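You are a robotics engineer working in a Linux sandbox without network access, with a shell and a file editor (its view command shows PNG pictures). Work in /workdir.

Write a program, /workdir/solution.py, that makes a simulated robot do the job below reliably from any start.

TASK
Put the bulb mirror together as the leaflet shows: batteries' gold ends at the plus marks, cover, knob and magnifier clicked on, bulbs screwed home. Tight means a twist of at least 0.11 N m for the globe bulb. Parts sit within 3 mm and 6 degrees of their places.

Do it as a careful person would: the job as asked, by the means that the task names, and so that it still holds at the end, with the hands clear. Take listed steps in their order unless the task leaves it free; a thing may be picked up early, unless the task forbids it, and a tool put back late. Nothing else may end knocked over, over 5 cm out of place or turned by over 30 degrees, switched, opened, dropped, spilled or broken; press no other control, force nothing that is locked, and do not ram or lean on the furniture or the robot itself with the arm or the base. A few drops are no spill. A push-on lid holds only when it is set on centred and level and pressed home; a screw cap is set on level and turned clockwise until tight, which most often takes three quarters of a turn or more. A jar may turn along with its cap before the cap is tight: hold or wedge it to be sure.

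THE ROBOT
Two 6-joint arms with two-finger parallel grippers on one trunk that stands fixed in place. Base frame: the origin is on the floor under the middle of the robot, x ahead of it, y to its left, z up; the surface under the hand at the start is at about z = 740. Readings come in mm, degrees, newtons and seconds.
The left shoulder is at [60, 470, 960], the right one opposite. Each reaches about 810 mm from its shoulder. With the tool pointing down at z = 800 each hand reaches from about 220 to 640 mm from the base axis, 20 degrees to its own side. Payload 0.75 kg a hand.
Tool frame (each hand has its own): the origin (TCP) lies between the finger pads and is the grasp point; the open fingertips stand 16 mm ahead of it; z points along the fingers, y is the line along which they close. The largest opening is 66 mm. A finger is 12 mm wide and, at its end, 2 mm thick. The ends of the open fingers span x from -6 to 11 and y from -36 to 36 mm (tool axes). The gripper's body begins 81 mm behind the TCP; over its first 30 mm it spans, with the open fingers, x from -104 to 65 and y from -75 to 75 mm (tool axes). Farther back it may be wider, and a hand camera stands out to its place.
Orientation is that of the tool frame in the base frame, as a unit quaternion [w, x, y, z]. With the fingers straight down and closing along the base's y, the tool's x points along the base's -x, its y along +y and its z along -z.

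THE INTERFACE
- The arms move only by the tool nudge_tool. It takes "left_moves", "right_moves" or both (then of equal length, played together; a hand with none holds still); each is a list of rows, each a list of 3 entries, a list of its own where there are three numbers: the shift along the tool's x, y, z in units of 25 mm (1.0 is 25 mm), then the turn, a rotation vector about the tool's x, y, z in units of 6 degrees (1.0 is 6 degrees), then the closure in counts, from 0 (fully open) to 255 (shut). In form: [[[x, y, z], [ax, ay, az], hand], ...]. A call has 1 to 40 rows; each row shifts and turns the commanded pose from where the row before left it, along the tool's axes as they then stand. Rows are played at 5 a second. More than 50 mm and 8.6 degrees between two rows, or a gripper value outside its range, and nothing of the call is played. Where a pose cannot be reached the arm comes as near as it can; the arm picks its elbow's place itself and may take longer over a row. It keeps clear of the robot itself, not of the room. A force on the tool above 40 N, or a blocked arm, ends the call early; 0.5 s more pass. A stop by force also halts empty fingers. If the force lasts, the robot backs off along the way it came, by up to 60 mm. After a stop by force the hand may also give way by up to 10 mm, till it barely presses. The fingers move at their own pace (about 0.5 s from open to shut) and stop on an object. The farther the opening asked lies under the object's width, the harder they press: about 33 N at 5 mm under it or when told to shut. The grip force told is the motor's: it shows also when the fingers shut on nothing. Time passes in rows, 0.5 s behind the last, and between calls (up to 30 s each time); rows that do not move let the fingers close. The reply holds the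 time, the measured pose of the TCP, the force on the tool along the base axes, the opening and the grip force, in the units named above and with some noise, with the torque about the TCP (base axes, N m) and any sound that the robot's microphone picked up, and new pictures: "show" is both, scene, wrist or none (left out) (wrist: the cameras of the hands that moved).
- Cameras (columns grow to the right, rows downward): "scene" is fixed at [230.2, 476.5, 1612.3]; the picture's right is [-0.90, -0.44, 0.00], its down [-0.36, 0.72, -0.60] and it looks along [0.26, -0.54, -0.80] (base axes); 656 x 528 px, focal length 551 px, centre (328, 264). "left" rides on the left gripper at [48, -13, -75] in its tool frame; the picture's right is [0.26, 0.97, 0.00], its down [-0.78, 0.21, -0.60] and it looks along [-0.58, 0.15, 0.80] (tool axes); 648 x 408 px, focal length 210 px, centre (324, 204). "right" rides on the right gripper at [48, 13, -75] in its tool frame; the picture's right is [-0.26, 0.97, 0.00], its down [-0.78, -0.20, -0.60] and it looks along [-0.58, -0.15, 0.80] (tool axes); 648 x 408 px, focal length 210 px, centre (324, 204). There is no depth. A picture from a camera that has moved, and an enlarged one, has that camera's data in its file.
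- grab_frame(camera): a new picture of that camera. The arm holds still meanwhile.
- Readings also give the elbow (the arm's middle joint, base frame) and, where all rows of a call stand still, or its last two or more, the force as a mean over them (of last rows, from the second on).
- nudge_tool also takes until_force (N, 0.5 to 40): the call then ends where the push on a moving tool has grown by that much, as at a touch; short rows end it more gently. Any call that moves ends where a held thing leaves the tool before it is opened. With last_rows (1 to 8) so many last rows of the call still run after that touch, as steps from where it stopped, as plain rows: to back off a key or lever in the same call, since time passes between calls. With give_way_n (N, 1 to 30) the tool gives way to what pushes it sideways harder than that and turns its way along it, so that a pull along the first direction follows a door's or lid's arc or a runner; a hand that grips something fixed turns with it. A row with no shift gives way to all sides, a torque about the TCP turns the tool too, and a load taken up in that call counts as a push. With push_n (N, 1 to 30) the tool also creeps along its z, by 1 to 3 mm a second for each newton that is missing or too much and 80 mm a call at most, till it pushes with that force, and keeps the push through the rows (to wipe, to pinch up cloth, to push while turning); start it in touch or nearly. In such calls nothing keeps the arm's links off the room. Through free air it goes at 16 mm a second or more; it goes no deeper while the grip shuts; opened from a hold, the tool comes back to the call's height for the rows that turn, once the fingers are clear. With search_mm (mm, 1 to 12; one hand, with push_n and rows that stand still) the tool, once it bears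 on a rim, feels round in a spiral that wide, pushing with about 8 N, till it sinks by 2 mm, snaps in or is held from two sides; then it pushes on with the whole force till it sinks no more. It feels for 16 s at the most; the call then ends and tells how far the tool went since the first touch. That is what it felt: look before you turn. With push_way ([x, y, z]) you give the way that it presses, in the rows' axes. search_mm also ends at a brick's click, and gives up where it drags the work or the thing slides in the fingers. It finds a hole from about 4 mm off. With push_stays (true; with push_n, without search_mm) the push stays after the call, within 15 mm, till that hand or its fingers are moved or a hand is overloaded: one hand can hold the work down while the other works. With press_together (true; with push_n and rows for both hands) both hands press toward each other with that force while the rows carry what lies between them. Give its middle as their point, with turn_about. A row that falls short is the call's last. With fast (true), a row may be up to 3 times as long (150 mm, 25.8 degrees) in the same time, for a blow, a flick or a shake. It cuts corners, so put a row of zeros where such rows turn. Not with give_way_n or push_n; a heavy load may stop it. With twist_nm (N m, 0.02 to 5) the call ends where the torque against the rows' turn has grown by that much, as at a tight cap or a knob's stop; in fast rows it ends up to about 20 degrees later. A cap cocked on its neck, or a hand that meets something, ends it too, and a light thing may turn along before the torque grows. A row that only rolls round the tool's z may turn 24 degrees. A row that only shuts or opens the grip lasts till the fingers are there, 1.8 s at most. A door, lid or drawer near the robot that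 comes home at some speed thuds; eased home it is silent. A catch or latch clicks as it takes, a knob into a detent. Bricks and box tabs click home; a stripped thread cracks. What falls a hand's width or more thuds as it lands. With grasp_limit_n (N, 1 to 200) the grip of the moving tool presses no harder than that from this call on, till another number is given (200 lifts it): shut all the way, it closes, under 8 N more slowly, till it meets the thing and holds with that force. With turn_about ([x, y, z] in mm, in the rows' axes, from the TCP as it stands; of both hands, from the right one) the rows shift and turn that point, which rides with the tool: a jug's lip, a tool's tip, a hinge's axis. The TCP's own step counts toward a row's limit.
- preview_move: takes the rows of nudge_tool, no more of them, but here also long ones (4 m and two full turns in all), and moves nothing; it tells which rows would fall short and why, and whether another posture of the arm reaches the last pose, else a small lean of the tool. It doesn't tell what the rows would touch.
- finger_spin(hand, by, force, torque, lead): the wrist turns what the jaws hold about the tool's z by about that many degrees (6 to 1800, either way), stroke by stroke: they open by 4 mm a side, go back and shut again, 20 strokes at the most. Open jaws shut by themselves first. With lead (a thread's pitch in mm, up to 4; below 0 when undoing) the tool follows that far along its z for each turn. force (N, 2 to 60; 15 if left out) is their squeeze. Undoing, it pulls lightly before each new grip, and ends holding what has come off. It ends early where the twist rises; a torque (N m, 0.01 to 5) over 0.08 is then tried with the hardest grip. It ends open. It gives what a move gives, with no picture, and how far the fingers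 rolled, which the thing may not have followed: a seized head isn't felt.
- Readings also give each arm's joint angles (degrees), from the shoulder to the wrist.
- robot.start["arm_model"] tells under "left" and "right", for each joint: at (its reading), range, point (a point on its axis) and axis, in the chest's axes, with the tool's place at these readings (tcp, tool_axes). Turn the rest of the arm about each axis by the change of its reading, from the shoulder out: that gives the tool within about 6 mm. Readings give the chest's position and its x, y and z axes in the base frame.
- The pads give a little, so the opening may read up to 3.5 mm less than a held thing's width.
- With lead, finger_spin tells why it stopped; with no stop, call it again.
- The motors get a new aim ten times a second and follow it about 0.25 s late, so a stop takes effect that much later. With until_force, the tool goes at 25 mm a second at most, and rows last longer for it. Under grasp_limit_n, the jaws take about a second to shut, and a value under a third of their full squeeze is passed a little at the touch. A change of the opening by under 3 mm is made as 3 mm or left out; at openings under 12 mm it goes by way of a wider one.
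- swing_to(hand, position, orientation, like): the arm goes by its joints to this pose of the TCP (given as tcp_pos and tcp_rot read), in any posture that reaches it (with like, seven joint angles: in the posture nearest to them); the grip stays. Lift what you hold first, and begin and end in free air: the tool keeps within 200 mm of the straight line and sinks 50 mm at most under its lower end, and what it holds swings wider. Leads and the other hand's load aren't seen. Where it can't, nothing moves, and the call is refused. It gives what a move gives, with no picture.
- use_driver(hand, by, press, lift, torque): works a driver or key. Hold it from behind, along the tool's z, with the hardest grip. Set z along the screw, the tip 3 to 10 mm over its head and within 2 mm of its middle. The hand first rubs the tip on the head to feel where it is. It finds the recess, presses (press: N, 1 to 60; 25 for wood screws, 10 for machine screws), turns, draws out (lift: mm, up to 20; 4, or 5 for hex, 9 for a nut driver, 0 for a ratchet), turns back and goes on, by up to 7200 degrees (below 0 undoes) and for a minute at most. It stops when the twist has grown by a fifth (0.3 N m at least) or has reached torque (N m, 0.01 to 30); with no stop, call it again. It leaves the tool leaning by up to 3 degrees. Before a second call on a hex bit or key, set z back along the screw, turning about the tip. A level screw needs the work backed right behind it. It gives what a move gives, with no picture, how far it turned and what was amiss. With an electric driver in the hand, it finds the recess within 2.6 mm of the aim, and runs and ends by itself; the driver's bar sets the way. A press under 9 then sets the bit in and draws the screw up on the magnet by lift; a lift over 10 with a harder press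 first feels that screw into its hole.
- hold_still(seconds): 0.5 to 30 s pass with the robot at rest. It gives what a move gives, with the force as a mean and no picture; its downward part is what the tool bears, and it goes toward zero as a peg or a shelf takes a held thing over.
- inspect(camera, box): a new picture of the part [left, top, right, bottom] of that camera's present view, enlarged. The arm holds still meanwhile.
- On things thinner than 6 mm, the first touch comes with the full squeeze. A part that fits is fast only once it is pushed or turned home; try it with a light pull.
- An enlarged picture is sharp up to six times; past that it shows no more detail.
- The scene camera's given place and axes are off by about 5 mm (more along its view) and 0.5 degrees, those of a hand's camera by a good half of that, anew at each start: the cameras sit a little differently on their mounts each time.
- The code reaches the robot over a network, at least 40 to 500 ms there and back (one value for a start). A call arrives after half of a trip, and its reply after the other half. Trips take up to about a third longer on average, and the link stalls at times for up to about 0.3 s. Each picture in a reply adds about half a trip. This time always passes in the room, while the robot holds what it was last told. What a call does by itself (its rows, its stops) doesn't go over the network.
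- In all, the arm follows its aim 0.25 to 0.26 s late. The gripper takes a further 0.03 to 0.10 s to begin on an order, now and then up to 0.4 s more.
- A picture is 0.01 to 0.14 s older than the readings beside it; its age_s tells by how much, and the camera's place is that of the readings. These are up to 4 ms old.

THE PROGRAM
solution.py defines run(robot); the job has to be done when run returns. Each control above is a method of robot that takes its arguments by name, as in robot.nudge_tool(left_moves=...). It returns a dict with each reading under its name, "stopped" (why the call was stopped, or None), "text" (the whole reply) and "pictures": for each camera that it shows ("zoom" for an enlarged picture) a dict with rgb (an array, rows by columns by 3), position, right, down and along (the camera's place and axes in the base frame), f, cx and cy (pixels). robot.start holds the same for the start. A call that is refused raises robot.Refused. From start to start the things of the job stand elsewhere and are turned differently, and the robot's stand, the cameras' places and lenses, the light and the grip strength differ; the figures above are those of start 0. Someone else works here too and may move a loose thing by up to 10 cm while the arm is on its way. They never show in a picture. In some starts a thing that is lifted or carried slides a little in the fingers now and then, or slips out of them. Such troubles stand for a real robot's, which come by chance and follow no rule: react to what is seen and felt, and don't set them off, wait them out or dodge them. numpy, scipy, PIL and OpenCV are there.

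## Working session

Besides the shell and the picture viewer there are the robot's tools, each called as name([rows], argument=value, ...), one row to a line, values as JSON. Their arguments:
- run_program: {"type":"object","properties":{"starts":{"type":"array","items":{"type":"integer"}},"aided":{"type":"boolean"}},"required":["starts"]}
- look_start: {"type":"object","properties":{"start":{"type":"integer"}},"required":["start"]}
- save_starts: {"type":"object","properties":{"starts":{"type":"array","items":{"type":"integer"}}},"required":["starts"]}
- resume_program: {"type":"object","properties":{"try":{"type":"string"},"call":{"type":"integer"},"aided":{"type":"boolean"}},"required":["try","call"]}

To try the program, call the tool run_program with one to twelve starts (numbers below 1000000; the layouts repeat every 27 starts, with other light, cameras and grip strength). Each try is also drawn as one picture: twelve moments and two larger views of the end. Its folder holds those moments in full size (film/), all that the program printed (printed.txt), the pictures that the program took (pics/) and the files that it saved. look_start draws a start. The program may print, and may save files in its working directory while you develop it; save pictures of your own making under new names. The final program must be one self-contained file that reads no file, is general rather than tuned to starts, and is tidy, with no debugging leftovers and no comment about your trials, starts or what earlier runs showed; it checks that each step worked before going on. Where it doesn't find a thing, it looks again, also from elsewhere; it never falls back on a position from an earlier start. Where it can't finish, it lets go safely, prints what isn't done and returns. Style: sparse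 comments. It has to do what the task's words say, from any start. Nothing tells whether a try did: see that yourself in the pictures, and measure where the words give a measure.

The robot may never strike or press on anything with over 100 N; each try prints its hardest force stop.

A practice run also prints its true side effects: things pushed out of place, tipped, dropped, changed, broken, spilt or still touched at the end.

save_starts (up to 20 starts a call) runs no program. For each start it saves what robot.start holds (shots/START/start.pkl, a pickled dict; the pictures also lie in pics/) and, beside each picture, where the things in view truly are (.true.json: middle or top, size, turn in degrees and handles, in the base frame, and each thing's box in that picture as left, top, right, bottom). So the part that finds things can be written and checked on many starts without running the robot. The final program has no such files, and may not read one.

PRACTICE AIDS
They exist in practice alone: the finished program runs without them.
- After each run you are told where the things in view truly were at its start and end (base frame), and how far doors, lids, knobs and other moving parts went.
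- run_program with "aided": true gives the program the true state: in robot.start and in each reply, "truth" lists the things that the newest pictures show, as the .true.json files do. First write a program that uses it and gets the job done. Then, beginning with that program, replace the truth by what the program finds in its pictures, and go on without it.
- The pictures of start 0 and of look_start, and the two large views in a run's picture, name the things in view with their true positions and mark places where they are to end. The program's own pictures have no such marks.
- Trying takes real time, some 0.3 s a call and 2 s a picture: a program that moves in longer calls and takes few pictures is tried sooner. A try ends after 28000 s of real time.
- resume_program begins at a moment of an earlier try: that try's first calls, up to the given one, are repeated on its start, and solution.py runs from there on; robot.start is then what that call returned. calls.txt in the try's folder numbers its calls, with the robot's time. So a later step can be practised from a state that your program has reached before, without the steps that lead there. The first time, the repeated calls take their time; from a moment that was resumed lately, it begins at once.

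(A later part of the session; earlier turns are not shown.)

```bash
cd /workdir && cat src/f_bench.py src/g_plan.py
```

```text
# ---------------------------------------------------------------- what lies where

FINE = CELL / 2


def disc(mm, cell=CELL):
    return cv2.getStructuringElement(cv2.MORPH_ELLIPSE, (2 * round(mm / cell) + 1,) * 2)


def fine_cells(points):
    return (points[..., :2] - GROUND[0, 0, :2]) / FINE + 0.5


class Relief:
    """The height of everything on the table, to keep the hands and their loads clear of it."""

    def __init__(self, solids, strange):
        slices = []
        for points in solids:
            levels = np.linspace(points[:, 2].min(), points[:, 2].max(), 7)
            slices += [(top, points[points[:, 2] >= low]) for low, top in zip(levels, levels[1:])]
        heights = np.full(2 * np.array(strange.shape), TABLE, "f4")
        for top, points in sorted(slices, key=lambda entry: entry[0]):
            cv2.fillConvexPoly(heights, cv2.convexHull((16 * fine_cells(points)[:, ::-1]).astype("i4")), top, shift=4)
        self.close = np.maximum(heights, np.kron(strange, np.ones((2, 2), "f4")))
        self.close[-1], self.close[:, [0, -1]] = 2000, 2000
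        self.near, self.wide = (cv2.dilate(self.close, disc(mm, FINE)) for mm in (5, 14))

    @staticmethod
    def under(points):
        """The cells under these points."""
        return tuple(np.moveaxis(np.clip(fine_cells(points) + 0.5, 0, 2 * np.array(GROUND.shape[:2]) - 1).astype(int), -1, 0))

    def depths(self, frames, points, *maps):
        """How far the lowest of these points would be under each map's surface, at each pose."""
        placed = apply(frames.astype("f4"), points)
        cells = self.under(placed)
        return [(heights[cells] - placed[..., 2]).max(-1) for heights in maps]


class Part:
    def __init__(self, kind, frame, blur=1.0):
        self.kind, self.pose, self.blur = kind, frame, blur
        self.failed_grasps = []

    @property
    def place(self):
        return self.pose[:3, 3]


class Seat:
    """Where a part belongs, in the mirror's frame."""

    def __init__(self, name, kind, place):
        self.name, self.kind, self.pose = name, kind, shift(place)
        self.filled = self.clicked = self.done = False
        self.arm, self.tool, self.presses, self.misses = None, None, 0, 0


def leaflet_steps():
    def bulbs(side, sockets):
        return [Seat(f"{side} bulb {n + 1}", BULB, socket - BULB_TIP) for n, socket in enumerate(sockets)]

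    return [[Seat(f"battery {n + 1}", BATTERY, bay + 10 * EZ) for n, bay in enumerate(BAYS)],
            [Seat("cover", COVER, np.mean(BAYS, axis=0) + COVER.rest * EZ)],
            [Seat("knob", KNOB, KNOB_PEG + (KNOB.rest + 0.5) * EZ)],
            [Seat("magnifier", MAGNIFIER, MAGNIFIER_PEG + (MAGNIFIER.rest + 1) * EZ)],
            bulbs("left", LEFT_SOCKETS), bulbs("right", RIGHT_SOCKETS)]


def tray_pieces(corners):
    """The floor and the rim of a tray with these corners and, if all of it was seen, its row of rings."""
    outer = np.column_stack([corners, np.full(4, TABLE + 10)])
    inner = outer + 5 * unit(outer.mean(0) - outer)
    pieces = [outer - 5 * EZ] + [np.vstack([outer[[k - 1, k]], inner[[k - 1, k]]]) for k in range(4)]
    short, long = sorted(np.diff(outer[:3], axis=0), key=norm)
    if abs(norm(short) - 210) < 18 and abs(norm(long) - 260) < 18:
        middle = outer.mean(0) + 45 * unit(long) * np.sign(long[0])
        pieces += [middle + mm * unit(short) + circle(13, 9) for mm in (-65, 0, 65)]
    return pieces


class Bench:
    """What the pictures have shown of the table and the things on it."""

    def __init__(self, rig):
        self.rig, self.steps, self.loose, self.charted = rig, leaflet_steps(), [], False
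        self.seats = sum(self.steps, [])
        self.bare, self.teal, self.sharpness = np.zeros((3,) + GROUND.shape[:2], "f4")
        self.trays, self.edge, self.strange = [], GROUND[0, 0, 0], np.full(GROUND.shape[:2], TABLE + 92, "f4")

    def wanted(self, kind):
        return sum(seat.kind is kind and not seat.filled for seat in self.seats)

    def fitted_pieces(self, but=None):
        return [apply(self.rig.mirror @ seat.pose, points) for seat in self.seats
                if seat.filled and seat is not but for points, _ in seat.kind.pieces]

    def mirror_pieces(self, but=None):
        return [apply(self.rig.mirror, points) for points in MIRROR_PIECES] + self.fitted_pieces(but)

    def on_mirror(self, points, margin=0):
        return (abs(apply(inv(self.rig.mirror), points)[..., :2]) < np.add([150, 118], margin)).all(-1)

    def floor_under(self, place):
        if self.on_mirror(place):
            return MIRROR_TOP
        return TABLE + 5 * any(cv2.pointPolygonTest(tray, tuple(place[:2]), False) > 0 for tray in self.trays)

    def relief(self, but=None, mirror=True):
        solids = [apply(part.pose, points) for part in self.loose if part is not but for points, _ in part.kind.pieces]
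        for tray in self.trays:
            solids += tray_pieces(tray)
        return Relief(solids + (self.mirror_pieces(but) if mirror else []), self.strange)

    @staticmethod
    def sharpness_in(view, points):
        """Pixels to the mm with which a view shows the ground at these points."""
        rays = view.eye - points
        far = norm(rays, axis=-1)
        return view.sees(points) * min(view.f, 300) / far * (rays[..., 2] / far) ** 1.5

    def map_ground(self, view):
        """Notes where the table and the trays show."""
        pixels = view.project(GROUND + 3 * EZ)
        sharpness = self.sharpness_in(view, GROUND + 3 * EZ)
        weight = sharpness ** 2 * (sharpness > 0.1)
        bare, teal = (view.read(view.layer(colour), pixels) for colour in ("ground", "tray"))
        self.bare = np.maximum(self.bare, np.maximum(bare * (weight > 0), self.on_mirror(GROUND, 10)))
        self.teal += weight * (2 * teal - bare)
        self.sharpness = np.maximum(self.sharpness, sharpness)
        teal = cv2.morphologyEx((self.teal > 0.01).astype("u1"), cv2.MORPH_OPEN, disc(5))
        shapes = cv2.findContours(cv2.morphologyEx(teal, cv2.MORPH_CLOSE, disc(10)), cv2.RETR_EXTERNAL, cv2.CHAIN_APPROX_NONE)[0]
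        self.trays = [cv2.boxPoints(cv2.minAreaRect(GROUND[shape[:, 0, 1], shape[:, 0, 0], :2].astype("f4")))
                      for shape in shapes if cv2.contourArea(shape) * CELL ** 2 > 12000]

    def chart(self):
        """Finds the table's edge. Whatever large thing hides the table is strange, and taken as tall."""
        covered = 1 - cv2.morphologyEx((self.bare > 0.6).astype("u1"), cv2.MORPH_OPEN, disc(5))
        large = cv2.morphologyEx(covered, cv2.MORPH_OPEN, disc(40))
        if not self.charted:
            table = cv2.morphologyEx(1 - large, cv2.MORPH_OPEN, disc(45))
            self.edge = np.percentile(GROUND[table.argmax(0), 0, 0][table.any(0) & (abs(GROUND[0, :, 1]) < 450)], 30)
        strange = cv2.dilate(large * (GROUND[..., 0] > self.edge + 25).astype("u1"), disc(25)) * covered
        strange = cv2.morphologyEx(cv2.morphologyEx(strange, cv2.MORPH_OPEN, disc(15)), cv2.MORPH_CLOSE, disc(35))
        cv2.drawContours(strange, cv2.findContours(strange, cv2.RETR_EXTERNAL, cv2.CHAIN_APPROX_NONE)[0], -1, 1, cv2.FILLED)
        inward = CELL * cv2.distanceTransform(strange, cv2.DIST_L2, 3)
        self.strange = cv2.dilate((strange * (TABLE + 92 + 2.6 * np.maximum(inward - 45, 0))).astype("f4"), disc(10))
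        self.charted = True

    @staticmethod
    def is_gone(part, view):
        return agreement(view, [(0.6 * part.kind.hull, view.layer("ground"), 1)], part.pose) > 0.5

    def observe(self, view, on_mirror=False):
        """Brings the map and the list of loose parts up to date from a view."""
        background = view.layer("ground")
        view.hide_all(self.fitted_pieces() if on_mirror else self.mirror_pieces())
        if on_mirror:
            background = 1 - np.maximum.reduce([view.layer(colour) for colour in ("navy", "gold", "cream", "amber", "salmon")])
        else:
            self.map_ground(view)
            if self.charted:
                self.chart()
        self.loose = [part for part in self.loose if not self.is_gone(part, view)]
        earlier = list(self.loose)
        for kind, frame, score in spot(view, [kind for kind in KINDS if self.wanted(kind)], self.floor_under, background):
            new = Part(kind, frame, 1 / (view.scale(frame[:3, 3]) * unit(view.eye - frame[:3, 3])[2] * score ** 2))
            old = min(earlier, key=lambda part: norm(part.place - new.place), default=None)
            apart = norm((old.place - new.place)[:2]) if old else np.inf
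            if apart > 16 + 3 * max(new.blur, old.blur if old else 0):
                self.loose.append(new)
                continue
            earlier.remove(old)
            if new.blur < 1.3 * old.blur or (apart > 6 * new.blur and old.kind is kind):
                old.kind, old.pose, old.blur = kind, frame, new.blur
        self.loose.sort(key=lambda part: part.blur)
        self.loose = [part for n, part in enumerate(self.loose)
                      if sum(other.kind is part.kind for other in self.loose[:n]) <= self.wanted(part.kind)]


# ---------------------------------------------------------------- planning

DOWN = np.diag([-1.0, 1, -1])
FINGERTIP = np.array([2.9, 0, 16.7])
LOOSE_FIT = 9.0  # a bulb stands this much higher before it is screwed in
HOPELESS = 99.0


def holds(kind, leans, flip=0):
    """The part's poses in the tool's frame, with the tool leaning about its closing line."""
    leans = np.asarray(leans, float)
    places = np.tile(kind.contact, leans.shape + (1,))
    if kind is not BULB:
        tip = FINGERTIP[2] - kind.contact[2] - 4 * abs(np.sin(np.radians(leans)))
        places[..., 2] = FINGERTIP[2] - tip / np.cos(np.radians(leans))
    return pose((about(EZ, flip) @ DOWN @ about(EY, leans)).swapaxes(-1, -2), places)


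ROUND = pose(about(EZ, np.arange(0, 360, 10)))
# The poses of a part that look alike, and the ways to hold it.
TWINS = {BATTERY: pose(about(EX, [0, -8, 8, -16, 16])), COVER: ROUND[::18], KNOB: ROUND, MAGNIFIER: ROUND, BULB: ROUND}
HOLDS = {BATTERY: np.vstack([holds(BATTERY, range(-40, 41, 5), flip) for flip in (0, 180)]),
         COVER: holds(COVER, range(-44, 45, 4)), KNOB: holds(KNOB, range(-44, 13, 4)),
         MAGNIFIER: holds(MAGNIFIER, range(-44, 13, 4)),
         BULB: np.vstack([holds(BULB, range(-124, 125, 8 if skew else 4)) @ pose(about(EX, skew)) for skew in (0, -18, 18, -36, 36)])}


def gape(kind):
    return min(kind.width + 17, OPENING)


def leanings(bearings, tilts):
    """Ways down that lean toward each of these bearings by each of these angles."""
    return (about(EZ, bearings)[:, None] @ about(EY, -tilts) @ -EZ).reshape(-1, 3)


def effort(arm, frames, relief, hand):
    """How awkward each tool pose is: stretched, leaning or close to things."""
    q = arm.joints_for(frames)
    room = np.minimum(leeway(q), leeway(arm.joints_for(shift(0, 0, 40) @ frames)) + 4)
    tilt = angle(frames[..., :3, 2], -EZ)
    cost = 2 * ramp(room, 12, 0) ** 2 + 2.5 * ramp(q[..., 2], 120, 163) ** 2 + (tilt / 45) ** 2 + (q[..., 5] / 300) ** 2
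    usable = room > 0
    cost = np.where(usable, cost, HOPELESS)
    if usable.any():
        close, near, wide = relief.depths(frames[usable], hand, relief.close, relief.near, relief.wide)
        cost[usable] += 8 * ramp(close, -1, 5) + 1.5 * ramp(near, -2, 4) + 0.7 * ramp(wide, -2, 8) + HOPELESS * (close > 6)
    return cost


def best_grasps(arm, kind, frame, ways, relief, opening, shunned=(), most_bank=0.5):
    """For each way of holding a part at this pose, the least effort and its tool pose."""
    frames = frame @ TWINS[kind][:, None] @ inv(ways)
    bank = abs(frames[..., 2, 1])
    usable = (bank < most_bank) & (frames[..., 2, 2] < -0.4)
    cost = np.full(bank.shape, HOPELESS)
    if usable.any():
        hand = hand_skin(opening, (opening + kind.width) / 2, kind.width + 2)
        cost[usable] = effort(arm, frames[usable], relief, hand) + (bank[usable] / 0.3) ** 2
    for grasp in shunned:
        cost += 2 * ramp(np.einsum("...ij,ij", frames[..., :3, :3], grasp[:3, :3]), 2.5, 3)
    twin, each = cost.argmin(0), np.arange(len(ways))
    return cost[twin, each], frames[twin, each]


def slide(places, pins, pulls, steps=16):
    """The mirror's way, as x, y and turn, when it is pulled by a pin at these offsets from its middle."""
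    way = [places]
    for _ in range(steps):
        turn = np.degrees(np.cross(pins, pulls / steps)[:, 2] / (127 ** 2 + (pins ** 2).sum(1)))
        turned = np.einsum("nij,nj->ni", about(EZ, turn), pins)
        way.append(way[-1] + pulls / steps + pins - turned + np.outer(turn, EZ))
        pins = turned
    return np.stack(way, 1)


def mirror_poses(places):
    return pose(about(EZ, places[..., 2]), places * [1, 1, 0] + MIRROR_TOP * EZ)


class Planner:
    def __init__(self, bench):
        self.bench, self.rig = bench, bench.rig

    def entry(self, seat):
        return shift(0, 0, LOOSE_FIT * (seat.kind is BULB)) @ self.rig.mirror @ seat.pose

    def fitting(self, arm, seat, ways, relief):
        cost, frames = best_grasps(arm, seat.kind, self.entry(seat), ways, relief, seat.kind.width + 10)
        if seat.kind is BULB:  # the camera has to see the cap, and the socket from above
            cost = cost + 20 * ramp(-ways[:, 0, 2], 0.42, 0.25) + 4 * ramp(-ways[:, 2, 2], 0.72, 0.45)
        return cost, frames

    def free_spots(self, kind, relief, count=80):
        """Poses in which a part could be laid on the bare table."""
        places = CHANCE.uniform([self.bench.edge, -640, TABLE], [620, 500, TABLE], (20000, 3))
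        turns = about(EZ, CHANCE.uniform(0, 360, len(places))) @ about(EY, (LYING + 3) * (kind is BULB))
        spots = pose(turns, places + kind.rest * EZ)
        points = apply(spots, kind.hull[::len(kind.hull) // 36])
        room = self.clearance(relief)[Relief.under(points)].min(1)
        safe = (room > 12) & (points[..., 0].min(1) > self.bench.edge + (40 if kind is BULB else 12))
        stretch = self.stretch(places)
        odds = safe * ramp(room, 8, 30) * (np.exp(-np.maximum(stretch.max(0) - 560, 0) / 45) + 0.01 * ramp(stretch.min(0), 560, 450))
        return CHANCE.choice(spots, count, p=odds / odds.sum())

    @staticmethod
    def clearance(relief):
        return FINE * cv2.distanceTransform((relief.close < TABLE + 2).astype("u1"), cv2.DIST_L2, 5)

    def stretch(self, points):
        return np.array([norm((points - arm.shoulder)[..., :2], axis=-1) for arm in self.rig.arms])

    def relays(self, seat, relief):
        """Spots on the table, the effort of reaching each with either arm and each hold, and the effort from there on."""
        kind, spots = seat.kind, self.free_spots(seat.kind, relief)
        reach = {arm: np.array([best_grasps(arm, kind, spot, HOLDS[kind], relief, gape(kind), most_bank=0.2)[0] for spot in spots])
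                 for arm in self.rig.arms}
        onward = np.min([(reach[arm] + self.fitting(arm, seat, HOLDS[kind], relief)[0]).min(1) for arm in reach], axis=0)
        return spots, reach, onward + 1.5

    def pickup(self, seat, parts, arms, relay_above=6):
        """The least effort for filling this seat, with its arm, part and grasp. The part may have to be laid down on its way."""
        kind, relief = seat.kind, self.bench.relief()
        onward = {arm: self.fitting(arm, seat, HOLDS[kind], relief)[0] for arm in arms}
        later = [self.entry(other)[:3, 3] for step in self.bench.steps if seat not in step
                 for other in step if other.kind is kind and not other.filled]
        grasps = []
        for part in parts:
            around = self.bench.relief(but=part)
            for arm in arms:
                cost, frames = best_grasps(arm, kind, upright(part), HOLDS[kind], around, gape(kind), part.failed_grasps)
                cost -= 6 * self.bench.on_mirror(part.place)  # it is in the way there
                if later:  # better left for the other row
                    cost += 3 * ramp(norm(part.place - self.entry(seat)[:3, 3]) - norm(part.place - np.mean(later, axis=0)), -100, 200)
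                grasps.append((part, arm, cost, frames))
        if min((cost + onward[arm]).min() for _, arm, cost, _ in grasps) > relay_above:
            _, reach, rest = self.relays(seat, relief)
            onward = {arm: np.minimum(onward[arm], (reach[arm] + rest[:, None]).min(0)) for arm in arms}
        part, arm, cost, frames = min(grasps, key=lambda entry: (entry[2] + onward[entry[1]]).min())
        cost = cost + onward[arm]
        return cost.min(), arm, part, frames[cost.argmin()]

    def stroke(self, part):
        """How to roll a lying bulb that is hard to grip to a better place: the arm, the tool's way and the bulb's end pose."""
        relief, arm = self.bench.relief(but=part), self.rig.arms[self.stretch(part.place).argmin()]

        def grip_cost(frame):
            return best_grasps(arm, BULB, frame, HOLDS[BULB], relief, gape(BULB), part.failed_grasps)[0].min()

        present, best, choice = grip_cost(part.pose), HOPELESS, None
        if present < 7.5 or part.pose[2, 2] > 0.9:
            return None
        ways = leanings(heading(part.place - arm.shoulder) + np.arange(-45, 46, 6), np.arange(0, 66, 4))
        turns = np.vstack([arm.pointing(part.place, ways, roll)[:, :3, :3] for roll in range(-160, 161, 12)])
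        apex = apply(part.pose, -62 * EZ)
        for degrees in (-35, 35):
            after = pose(about(EZ, degrees), apex) @ shift(-apex) @ part.pose
            later = grip_cost(after)
            if later > present - 2 or relief.depths(after[None], BULB.hull[::7], relief.close)[0][0] > 8:
                continue
            for run_up in (19, 11, 4):
                tips = part.place + 13 * EZ + np.outer([-run_up, 36], unit(after[:3, 3] - part.place))
                frames = pose(turns[:, None], tips) @ shift(-FINGERTIP)
                cost = effort(arm, frames, relief, hand_skin(0)).max(1) + later + (19 - run_up) / 7
                if cost.min() < best:
                    best, choice = cost.min(), (arm, frames[cost.argmin()], after)
        return choice

    def laying(self, arm, seat=None):
        """Where to lay the held part down: the effort, with all that follows till it is seated, and the tool pose."""
        kind, relief = arm.load.kind, self.bench.relief()
        spots, _, rest = self.relays(seat, relief) if seat else (self.free_spots(kind, relief), None, 0)
        costs, frames = zip(*[best_grasps(arm, kind, spot, arm.load.pose[None], relief, gape(kind)) for spot in spots])
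        costs = np.ravel(costs) + np.minimum(rest, 50)
        return costs.min(), frames[costs.argmin()][0]

    def screwing(self, seat):
        """The arm and the way of the tool's z for turning a bulb."""
        centre, relief, choices = self.entry(seat)[:3, 3] - 4 * EZ, self.bench.relief(but=seat), []
        for arm in self.rig.arms:
            ways = leanings(heading(centre - arm.shoulder) + np.array([0, -25, 25]), np.arange(0, 29, 2))
            frames = np.stack([arm.pointing(centre, ways, roll) for roll in range(-120, 121, 30)]) @ shift(0, 0, -8)
            cost = effort(arm, frames, relief, hand_skin(46)).max(0) + (angle(ways, -EZ) / 14) ** 2
            choices.append((cost.min(), arm, ways[cost.argmin()]))
        cost, arm, way = min(choices, key=lambda choice: choice[0])
        if cost >= HOPELESS:
            raise Trouble(f"{seat.name} is out of reach")
        return arm, way

    def discomfort(self, places, step):
        """How far the open seats would be from the shoulders with the mirror at these places."""
        frames, total = mirror_poses(places), 0
        for seat in self.bench.seats:
            if not seat.done:
                points = apply(frames, seat.pose[None, :3, 3])[:, 0]
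                cost = (np.maximum(self.stretch(points) - (565 if seat.kind is BULB else 530), 0) / 65) ** 2
                parts = np.array([part.place for part in self.bench.loose if part.kind is seat.kind])
                if seat.kind is not BULB and len(parts):
                    cost += 2.2 * ramp(self.stretch(parts), 600, 700).mean(1)[:, None]
                cost = cost.min(0)
                total += (1.0 if seat in step else 0.45) * (cost + 4 * np.maximum(cost - 1.7, 0))
        return total

    def pulls(self, place, count, clearance):
        """Random pulls at the free sockets that the arms can make and that take the mirror into nothing."""
        sockets = np.array([seat.pose[:3, 3] + BULB_TIP for seat in self.bench.seats if seat.kind is BULB and not seat.filled])
        mirror = mirror_poses(place)
        pins = apply(mirror, CHANCE.choice(sockets, count)) + KNOB.rest * EZ
        sides = (self.stretch(pins) + CHANCE.normal(0, 40, (2, count))).argmin(0)
        outward = (pins - np.array([arm.shoulder for arm in self.rig.arms])[sides]) * [1, 1, 0]
        leans = np.degrees(np.arcsin(ramp(norm(outward, axis=1) + CHANCE.uniform(0, 35, count), 555, 755)))
        spins = heading(outward) + CHANCE.uniform(-1, 1, count) * np.where(leans > 10, 30, 80)
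        grasps = pose(about(EZ, spins), pins) @ inv(holds(KNOB, -np.minimum(leans, 52)))
        pulls = about(EZ, spins + CHANCE.uniform(-22, 22, count)) @ EY * CHANCE.uniform(-230, 230, (count, 1))
        ways = slide(np.tile(place, (count, 1)), (pins - mirror[:3, 3]) * [1, 1, 0], pulls)
        frames = mirror_poses(ways)
        tools = frames @ (inv(mirror) @ grasps)[:, None]
        room = np.array([leeway(arm.joints_for(tools[:, ::4])).min(1) for arm in self.rig.arms])[sides, np.arange(count)]
        rims = apply(frames, BODY_EDGE[0][::3])
        gaps, overhang = clearance[Relief.under(rims)], self.bench.edge - rims[..., 0].min(2)
        good = (room > 3) & (gaps >= np.minimum(gaps[:, :1] - 3, 12)).all((1, 2))
        good &= abs((unit(pulls) * tools[:, -1, :3, 1]).sum(1)) > 0.92  # a socket slips out of a sideways pull
        good &= (overhang <= np.maximum(overhang[:, :1], 45)).all(1) & (ways[..., 0] >= min(place[0], self.bench.edge + 105)).all(1)
        parts = np.array([part.place for part in self.bench.loose] + [np.zeros(3)])
        beyond = np.maximum(abs(apply(inv(frames[:, -1]), parts)[..., :2]) - [150, 118], 0)
        cost = 0.9 + norm(pulls, axis=1) / 600 + (leans / 60) ** 2 + 0.4 * ramp(overhang[:, -1], 10, 55)
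        cost += ramp(norm(beyond, axis=2), 55, 20).sum(1) + 0.5 * ramp(gaps[:, -1].min(1), 20, 5)
        return sides[good], tools[good], ways[good, -1], cost[good]

    def first_pulls(self, step):
        """Pulls that can be made now, best first, as (cost, cost with the discomfort after it, (arm, tool poses, end))."""
        relief, table = self.bench.relief(), self.bench.relief(mirror=False)
        sides, tools, ends, costs = self.pulls(self.rig.state[Rig.MIRROR], 3000, self.clearance(table))
        if not len(ends):
            return []
        points = hand_skin(gape(KNOB))
        clear = (relief.depths(tools[:, 0], points, relief.near)[0] < 0) & (table.depths(tools[:, ::4], points, table.wide)[0] < -8).all(1)
        totals = costs + self.discomfort(ends, step)
        return [(costs[n], totals[n], (self.rig.arms[sides[n]], tools[n], ends[n])) for n in np.argsort(totals) if clear[n]]

    def pull_into_reach(self, step):
        """The first of up to two pulls that bring the seats well into reach, if that is worth it."""
        best, choice = self.discomfort(self.rig.state[None, Rig.MIRROR], step)[0], None
        if best < 1.5 or not self.bench.wanted(BULB):
            return None
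        ranked, clearance = self.first_pulls(step), self.clearance(self.bench.relief(mirror=False))
        for cost, total, pull in ranked[:15] + ranked[15::max(1, len(ranked) // 25)]:
            _, _, further, more = self.pulls(pull[2], 300, clearance)
            total = min([total, *(cost + more + self.discomfort(further, step))]) + 0.03 * (total - ranked[0][1])
            if total < best:
                best, choice = total, pull
        return choice

    def pull_aside(self, step, seat, parts, present):
        """A pull after which this seat is clearly easier to fill than it is now."""
        ranked, place = self.first_pulls(step), self.rig.state[Rig.MIRROR].copy()
        best, choice = min(present, 40) - 3, None
        for cost, total, pull in ranked[:len(ranked) // 2:max(1, len(ranked) // 24)]:
            self.rig.state[Rig.MIRROR] = pull[2]
            total = self.pickup(seat, parts, self.rig.arms, 9)[0] + 0.7 * cost + 0.3 * total
            if total < best:
                best, choice = total, pull
        self.rig.state[Rig.MIRROR] = place
        return choice

    def lookout(self, arm):
        """The pose from which the hand's camera would show most of what is not yet well seen, and that gain."""
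        view, count = self.rig.blank_view(arm), 150
        places = CHANCE.uniform([300, -100, 940], [500, 480, 1040], (count, 3)) * [1, arm.sign, 1]
        frames = arm.pointing(places, unit(CHANCE.normal(0, 0.15, (count, 3)) - EZ), CHANCE.uniform(-120, 120, count))
        frames = frames[leeway(arm.joints_for(frames)) > 3]
        cells, known = GROUND[::4, ::4], self.bench.sharpness[::4, ::4]
        weight = np.where(WORKPLACE[::4, ::4], 1, 0.3) * (self.stretch(cells).min(0) < 800) * (cells[..., 0] > 280)
        gains = []
        for frame in frames:
            view.frame = frame @ arm.mount
            gains.append((weight * np.maximum(np.minimum(Bench.sharpness_in(view, cells), 0.45) - known, 0)).sum() / 0.45 / weight.sum())
        return max(gains), frames[np.argmax(gains)]


def upright(part):
    return part.pose if part.kind is BULB else pose(swing(part.pose[:3, 2], EZ) @ part.pose[:3, :3], part.place)
```

```bash
cd /workdir && cat src/c_models.py src/c_parts.py
```

```text
# ---------------------------------------------------------------- shapes

BRIGHTER, DARKER, BLUER = (0.3, 0.35, 0.35), (-0.4, -0.3, -0.3), (-0.3, 0.3, 1.0)


def circle(radius, z=0.0, count=48):
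    a = np.linspace(0, 2 * math.pi, count, endpoint=False)
    return np.column_stack([radius * np.cos(a), radius * np.sin(a), np.full(count, z)])


def lathe(*rings):
    return np.vstack([circle(radius, z) for radius, z in rings])


def box(x, y, z):
    return np.array([(a, b, c) for a in x for b in y for c in z], float)


def rounded(x0, x1, y0, y1, radius, z=0.0, spacing=4.0):
    """Points and outward normals round a rectangle with round corners."""
    corners = [(x1 - radius, y1 - radius), (x0 + radius, y1 - radius),
               (x0 + radius, y0 + radius), (x1 - radius, y0 + radius)]
    points, normals = [], []
    for k, corner in enumerate(corners):
        a, b = np.array([*corner, z]), np.array([*corners[(k + 1) % 4], z])
        for normal in about(EZ, 90 * k + np.arange(0, 91, 22.5)) @ EX:
            points.append(a + radius * normal)
            normals.append(normal)
        for u in np.linspace(0, 1, int(norm(b - a) / spacing) + 2)[1:-1]:
            points.append(a + (b - a) * u + radius * normal)
            normals.append(normal)
    return np.array(points), np.array(normals)


def flat_edge(frame, points, normals, style):
    return apply(frame, points), np.cross(EZ, normals) @ frame[:3, :3].T, style


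# The fingers, in the tool's frame, for the +y finger with y counted from its tip.
FINGER_EDGES = [((15.2, 17.4, -19.1), (8.3, 3.5, 14.2), 24), ((5.4, 0.05, 16.7), (0.5, 0.05, 16.7), 5),
                ((-2.9, 0.3, 13.6), (-23.2, 5.8, -44.0), 34)]
FINGER_PIECES = [np.array([(7.9, 0, 16.7), (7.9, 2.8, 16.7), (-2, 0, 16.7), (-2, 2.8, 16.7),
                           (18, 4, -30), (17.5, 22, -30), (-18, 4.5, -30), (-18, 22, -30)]),
                 np.array([(17, 4, -28), (17, 36, -26), (-18, 4.5, -30), (-18, 36, -26),
                           (24, 8, -50), (23, 50, -42), (27, 8, -80), (27, 75, -80), (-36, 7, -80), (-36, 75, -80)])]


def fingers(width):
    return [(piece + [0, width / 2, 0]) * [1, side, 1] for piece in FINGER_PIECES for side in (1, -1)]


def skin(corners, counts):
    """A grid of points over the faces of a body with these eight corners."""
    shares = box(*[np.linspace(0, 1, count) for count in counts])
    shares = shares[((shares == 0) | (shares == 1)).any(1)]
    weights = np.stack([1 - shares, shares], -1).swapaxes(0, 1)
    return np.einsum("na,nb,nc,abcx->nx", *weights, np.reshape(corners, (2, 2, 2, 3)))


FINGER_SKIN = np.vstack([
    skin(FINGER_PIECES[0], (11, 3, 2)),
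    skin(np.vstack([box((-20, 20), (4, 25), (-33,)), box((-28, 32), (6, 28), (-50,))]), (3, 3, 2)),
    skin(box((-22, 22), (6, 28), (-70, -60)), (3, 2, 2))])
BODY_SKIN = np.vstack([
    skin(box((-21, 21), (-76, 76), (-98, -73)), (3, 13, 2)), skin(box((-108, -33), (-24, 24), (-140, -96)), (6, 3, 3)),
    skin(box((30, 68), (-25, 25), (-93, -70)), (3, 4, 2)), skin(box((-38, 38), (-38, 38), (-240, -125)), (3, 3, 4))])


def hand_skin(opening, *closing):
    """Points on the hand at this opening, and on its fingertips as they pass narrower ones."""
    tip = FINGER_SKIN[FINGER_SKIN[:, 2] > 10]
    finger = np.vstack([FINGER_SKIN + opening / 2 * EY] + [tip + width / 2 * EY for width in closing])
    return np.vstack([finger, finger * [1, -1, 1], BODY_SKIN])


def finger_edges(width):
    points, ways = [], []
    for side in (1, -1):
        for a, b, count in FINGER_EDGES:
            points.append((np.linspace(a, b, count) + [0, width / 2, 0]) * [1, side, 1])
            ways.append(np.tile(unit(np.subtract(b, a)) * [side, 1, side], (count, 1)))
    return np.vstack(points), np.vstack(ways)


# The mirror, in its own frame: the origin is the middle of its top face.
MIRROR_TOP = TABLE + 26
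SOCKET_TOP = 17.6
LEFT_SOCKETS = [np.array([-118.0, y, 0]) for y in (90, 25, -40)]
RIGHT_SOCKETS = [np.array([118.0, y, 0]) for y in (90, 25, -40)]
SOCKETS = LEFT_SOCKETS + RIGHT_SOCKETS
BAYS = [np.array([x, -92.0, 0]) for x in (-1.5, -58.5)]
KNOB_PEG, MAGNIFIER_PEG = np.array([85.0, -92, 0]), np.array([44.0, -16, 0])
MIRROR_PIECES = [box((-150, 150), (-118, 118), (-26, 0)), box((-90, 30), (-103, -81), (0, 3)),
                 *[socket + lathe((12.5, 0), (12.5, SOCKET_TOP)) for socket in SOCKETS],
                 *[peg + lathe((3, 0), (3, 8)) for peg in (KNOB_PEG, MAGNIFIER_PEG)],
                 *[bay + box((x - 1, x + 1), (-8, 8), (0, 14.6)) for bay in BAYS for x in (-27, 27)],
                 *[bay + box((x - 2, x + 2), (-10, 10), (0, 11)) for bay in BAYS for x in (-18.5, 18.5)]]
BODY_EDGE = rounded(-150, 150, -118, 118, 12.3, spacing=6)
FRAME_EDGE = rounded(-86, 86, -59, 109, 6.2)
GLASS_EDGE = rounded(-83, 83, -56, 106, 3.2, 0.2, spacing=6)
HOLDER_EDGE = rounded(-90, 30, -103, -81, 2, spacing=5)


def mirror_edges(view, frame):
    eye = apply(inv(frame), view.eye)
    yield flat_edge(frame, *FRAME_EDGE, (None, "white", BLUER))

    points, normals = GLASS_EDGE
    wide = norm(view.project(apply(frame, points + 3 * normals)) - view.project(apply(frame, points)), axis=1) > 4
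    yield flat_edge(frame, points[wide], normals[wide], (None, "copper", (1, 0, -1)))

    points, normals = BODY_EDGE
    outward = ((eye - points) * normals).sum(1)
    points = points - 1.6 * np.where((outward < -eye[2])[:, None], normals, EZ)
    yield flat_edge(frame, points[outward < 0], normals[outward < 0], ("white", None, DARKER))
    open_side = outward > 0.35 * eye[2]
    yield flat_edge(frame, points[open_side] - 24.4 * EZ, normals[open_side], ("grey", "other", (-1.5, 1, 0.3)))

    points, normals = HOLDER_EDGE
    far = ((eye - points) * normals).sum(1) < 0
    plain = ~far | ((abs(normals[:, 1]) > 0.99) & (abs(abs(points[:, 0] + 30) - 28.5) < 8))
    yield flat_edge(frame, (points + 3 * np.outer(far, EZ))[plain], normals[plain], ("dark", "white", BRIGHTER))

    rim = circle(1, 0, 20)
    for socket in SOCKETS:
        if view.f * 25 / norm(eye - socket) > 18:
            yield flat_edge(frame, socket + 12.3 * rim + SOCKET_TOP * EZ, rim, (None, "white", BRIGHTER))


def mirror_probes(view):
    white = view.layer("white")
    copper = cv2.dilate(view.layer("copper"), np.ones((3, 3)))
    face = np.vstack([rounded(-143, 143, -113, 113.5, 10, spacing=14)[0], rounded(-95, 95, -68, 113.5, 6, spacing=14)[0]])
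    return [(face, white, 1.0), (rounded(-162, 162, -130, 130, 20, -8, 14)[0], 1 - white, 0.7),
            (rounded(-76, 76, -49, 99, 3, spacing=16)[0], 1 - white, 0.4),
            (rounded(-84.5, 84.5, -57.5, 107.5, 5, spacing=10)[0], copper, 0.5),
            (rounded(-84, 24, -97, -87, 2, 5, spacing=12)[0], 1 - white, 0.3)]


# ---------------------------------------------------------------- the parts

class Kind:
    """A sort of part. Its origin is the point that the pads take, and its z is up once it is fitted.

    pieces: convex bodies with their colours; inside, around: marks for finding it on the table;
    rest: the origin's height over the surface; depth: where along the tool's z the pads take it.
    """

    def __init__(self, name, count, pieces, inside, around, rest, width, depth, turns=(0,), face=None):
        self.name, self.count, self.pieces, self.inside, self.around = name, count, pieces, inside, around
        self.rest, self.width, self.turns, self.face = rest, width, turns, face
        self.contact = np.array([2.6, 0, depth])
        self.hull = np.vstack([points for points, _ in pieces])
        self.size = norm(self.hull[:, :2], axis=1).max()

    def outlines(self, view, frame):
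        nearer = []
        placed = [(apply(frame, points), colour) for points, colour in self.pieces]
        for points, colour in sorted(placed, key=lambda piece: norm(piece[0].mean(0) - view.eye)):
            rim, ways = outline(view, points, max(2, 1.2 * view.scale(points[0])))
            shown = [all(cv2.pointPolygonTest(hull, tuple(pixel), True) < -1 for hull in nearer) for pixel in view.project(rim)]
            nearer.append(cv2.convexHull(view.project(points).astype("f4")))
            if any(shown):
                yield rim[shown], ways[shown], (colour, "other", None)

    def edges(self, view, frame):
        if self.face is None:
            yield from self.outlines(view, frame)
            return
        yield flat_edge(frame, self.face, unit(self.face * [1, 1, 0]), (None, None, None))
        face = cv2.convexHull(view.project(apply(frame, self.face)).astype("f4"))
        for rim, ways, style in self.outlines(view, frame):
            apart = [cv2.pointPolygonTest(face, tuple(pixel), True) < -3.5 for pixel in view.project(rim)]
            yield rim[apart], ways[apart], style

    def probes(self, view, frame):
        """Marks just inside and outside the part's outline, as it shows at this pose."""
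        probes = []
        for rim, ways, (colour, _, _) in self.outlines(view, frame):
            for offsets, layer in (((-1.5, -4), view.layer(colour)), ((1.5, 4), 1 - view.layer(colour))):
                marks = np.vstack([beside(view, rim[::3], ways[::3], mm) for mm in offsets])
                probes.append((apply(inv(frame), marks), layer, len(marks) / 100))
        return probes

    def seek(self, view, guess, slack):
        return search(view, self.probes(view, guess), guess, slack, count=280, rounds=5)

    def fit(self, views, guess, slack, start=None):
        scale = views[-1].scale(guess[:3, 3])
        return Fit(views, self.edges, guess, slack, [int(np.clip(round(mm * scale), 2, 12)) for mm in (2.4, 1.4, 0.9)], start)


def ball(radius, lowest):
    heights = np.linspace(lowest, radius, 900)
    a = np.arange(900) * math.pi * (3 - 5 ** 0.5)
    ring = np.sqrt(radius ** 2 - heights ** 2)
    return np.vstack([np.column_stack([ring * np.cos(a), ring * np.sin(a), heights]), circle(ring[0], lowest)])


ALONG_X = about(EY, 90).T
GLOBE, BULB_TIP = 19.0, np.array([0, 0, -42.0])
BATTERY = Kind("battery", 2, [(lathe((7, -25), (7, 8)) @ ALONG_X, "navy"), (lathe((7, 8), (7, 23.7)) @ ALONG_X, "gold")],
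               [(box((-19, -13, -7, 0), (-2, 2), (0,)), "navy"), (box((13, 16, 19), (-2, 2), (0,)), "gold")],
               rounded(-34, 34, -16, 16, 6, spacing=8)[0], rest=7, width=12.8, depth=12, turns=range(0, 360, 15))
COVER = Kind("cover", 1, [(np.vstack([rounded(-63, 63, -14.5, 14.5, 4, z, 200)[0] for z in (-14, 7.5)]), "salmon")],
             [(rounded(-56, 56, -8, 8, 2, spacing=10)[0], "salmon")],
             rounded(-78, 78, -30, 30, 8, spacing=12)[0], rest=14, width=28.1, depth=9, turns=range(0, 180, 10))
KNOB = Kind("knob", 1, [(lathe((13.6, -10), (14, 4.5), (12.5, 6)), "amber")], [(lathe((4, 0), (9, 0)), "amber")],
            circle(24), rest=10, width=27, depth=11, face=circle(12.7, 6))
MAGNIFIER = Kind("magnifier", 1, [(lathe((27.5, -4), (28, 5), (27, 6)), "steel")], [(lathe((10, 0), (19, 0), (24, 0)), "steel")],
                 circle(39), rest=14, width=54.5, depth=10, face=circle(26, 6, 72))
BULB = Kind("bulb", 6, [(ball(GLOBE + 0.05, -15), "cream"), (lathe((11.7, -15), (10.1, -20), (7.7, -24.2)), "thing"),
                        (lathe((6.6, -24.2), (6.6, -38.2), (5.3, -40.6), (2.5, -42.4)), "steel")],
            [(lathe((7, 0), (14, 0)), "cream")], circle(33), rest=GLOBE, width=34.5, depth=10)
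BARE_GLOBE = Kind("globe", 0, [(ball(GLOBE + 0.05, -GLOBE), "cream")], BULB.inside, BULB.around, GLOBE, 0, 0)
KINDS = (BATTERY, COVER, KNOB, MAGNIFIER, BULB)
LYING, RING_HEIGHT = 73.0, 42.0
CRESTS = -26.7 - 2.85 * np.arange(5)


def stem_score(view, frames):
    """How well a bulb's neck and cap, at each of these poses, cover what sticks out from its globe."""
    stem = 2 * view.layer("thing") - 1
    globe = apply(frames[0], 1.08 * BARE_GLOBE.hull)
    cv2.fillConvexPoly(stem, cv2.convexHull(view.project(globe).round().astype("i4")), 0)
    inside = np.vstack([circle(r, z, 6) for r, z in ((6, -21), (4, -27), (4, -32), (3, -38))])
    beside = np.vstack([circle(r, z, 8) for r, z in ((13, -29), (12, -37), (3, -48))])
    cover, spill = (view.read(stem * view.free, view.project(apply(frames, points))).mean(1) for points in (inside, beside))
    return cover - 0.6 * spill


def bulb_guess(view, guess, floor):
    """Fits the globe, then tries the bulb standing in a ring and lying every way."""
    slack = (0.01, 0.01, 0.01, 9, 9, 13)
    guess = pose(place=view.on_plane(view.project(guess[:3, 3]), floor + GLOBE + 9))
    globe = BARE_GLOBE.fit([view], guess, slack, BARE_GLOBE.seek(view, guess, slack))
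    centre, doubt = globe.pose[:3, 3], globe.doubt()[2] + 2 + 2 / view.scale(guess[:3, 3]) ** 2
    turns = np.array([about(EZ, yaw) @ about(EY, lean) for yaw in range(0, 360, 6) for lean in (LYING, 88)])
    choices = []
    for height, leans in ((floor + GLOBE, turns), (floor + RING_HEIGHT, np.eye(3)[None])):
        frames = pose(leans, view.on_plane(view.project(centre), height))
        score = stem_score(view, frames) - 0.08 * (angle(leans[:, 2], EZ) > 80) - 0.12 * ((centre[2] - height) / doubt) ** 2
        choices.append((score.max(), frames[score.argmax()]))
    return max(choices, key=lambda choice: choice[0])[1]


def cap_score(view, frame, turns):
    """How well the rings of a bulb's thread and the outlines of its neck and cap show, with the bulb turned by each of these."""
    frames = frame @ pose(turns)

    def read(image, points):
        return view.read(image, view.project(apply(frames, points.reshape(-1, 3)))).reshape(len(frames), *points.shape[:-1], -1)

    ring = 6.35 * about(EZ, heading(apply(inv(frame), view.eye)) + np.arange(-60, 61, 15)) @ EX
    light = np.log(view.image.mean(2) + 20)
    upper, lower = (read(light, ring + (CRESTS[:, None, None] + mm) * EZ)[..., 0] for mm in (0.55, -0.7))
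    steps = np.tanh((upper - lower) / 0.15).mean(1)
    score = np.maximum(steps, -0.6 * steps).mean(1)
    for rim, ways, (colour, _, _) in BULB.outlines(view, frame):
        inner, outer = (read(view.image, apply(inv(frame), beside(view, rim[::2], ways[::2], mm))) for mm in (-0.4, 0.4))
        score += {"cream": 0, "thing": 0.6, "steel": 0.8}[colour] * np.tanh(norm(inner - outer, axis=-1) / 35).mean(1)
    return score


def aim_cap(view, frame):
    """Turns a bulb about its globe till its cap lies on the one in the picture. Gives the pose and its score."""
    for span, step in ((18, 1.0), (1.5, 0.3)):
        turns = rot(box(*[np.arange(-span, span + 0.01, step)] * 2, (0,)))
        score = cap_score(view, frame, turns)
        frame = frame @ pose(turns[score.argmax()])
    return frame, score.max()


def rest_slack(kind, frame):
    """How far a part that lies on a known surface may be off a guess."""
    if kind is BULB:
        return (2, 2, 0.01, 4, 4, 2) if frame[2, 2] > 0.9 else (8, 6, 0.01, 2, 4, 4)
    return 0.3, 0.3, 8 if len(kind.turns) > 1 else 0.01, 6, 6, 1.2


def perch_slack(kind):
    """The same for a part on the mirror, where it may lie on something."""
    return {BATTERY: (0.3, 10, 6, 4, 4, 6), COVER: (6, 5, 4, 4, 4, 6), BULB: (10, 10, 0.01, 5, 5, 5)}.get(kind, (6, 6, 0.01, 4, 4, 5))


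def spot(view, kinds, floor_under, background):
    """The loose parts in a view, as (kind, pose, score). Those found are left hidden in it."""
    found = []
    for _ in range(2):
        choices, before = [], len(found)
        for kind in kinds:
            marks = [(points, view.layer(colour), 1 / len(kind.inside)) for points, colour in kind.inside]
            marks.append((kind.around, background, 0.8))
            for guess, _ in sweep(view, marks, TABLE + 3 + kind.rest, kind.turns)[:kind.count + 2]:
                place = guess[:3, 3]
                if norm(place - view.eye) > 2.4 * view.f or angle(view.eye - place, EZ) > 58 or agreement(view, marks, guess) < 0.58:
                    continue
                floor = floor_under(place)
                if kind is BULB:
                    guess = start = bulb_guess(view, guess, floor)
                else:
                    guess = pose(guess[:3, :3], view.on_plane(view.project(place), floor + kind.rest))
                    start = kind.seek(view, guess, rest_slack(kind, guess))
                fit = kind.fit([view], guess, rest_slack(kind, guess), start)
                choices.append((kind, fit, (BARE_GLOBE if kind is BULB else kind).probes(view, fit.pose)))
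        while choices:
            scores = [0.75 * agreement(view, probes, fit.pose) + 0.25 * fit.share for _, fit, probes in choices]
            kind, fit, _ = choices.pop(np.argmax(scores))
            if max(scores) > 0.55:
                found.append((kind, fit.pose, max(scores)))
                hide_part(view, kind, fit.pose)
        kinds = [BULB] if any(kind is BULB for kind, _, _ in found[before:]) else []
    return found


def hide_part(view, kind, frame, margin=2):
    for points, _ in kind.pieces:
        view.hide(apply(frame, points), margin)
```

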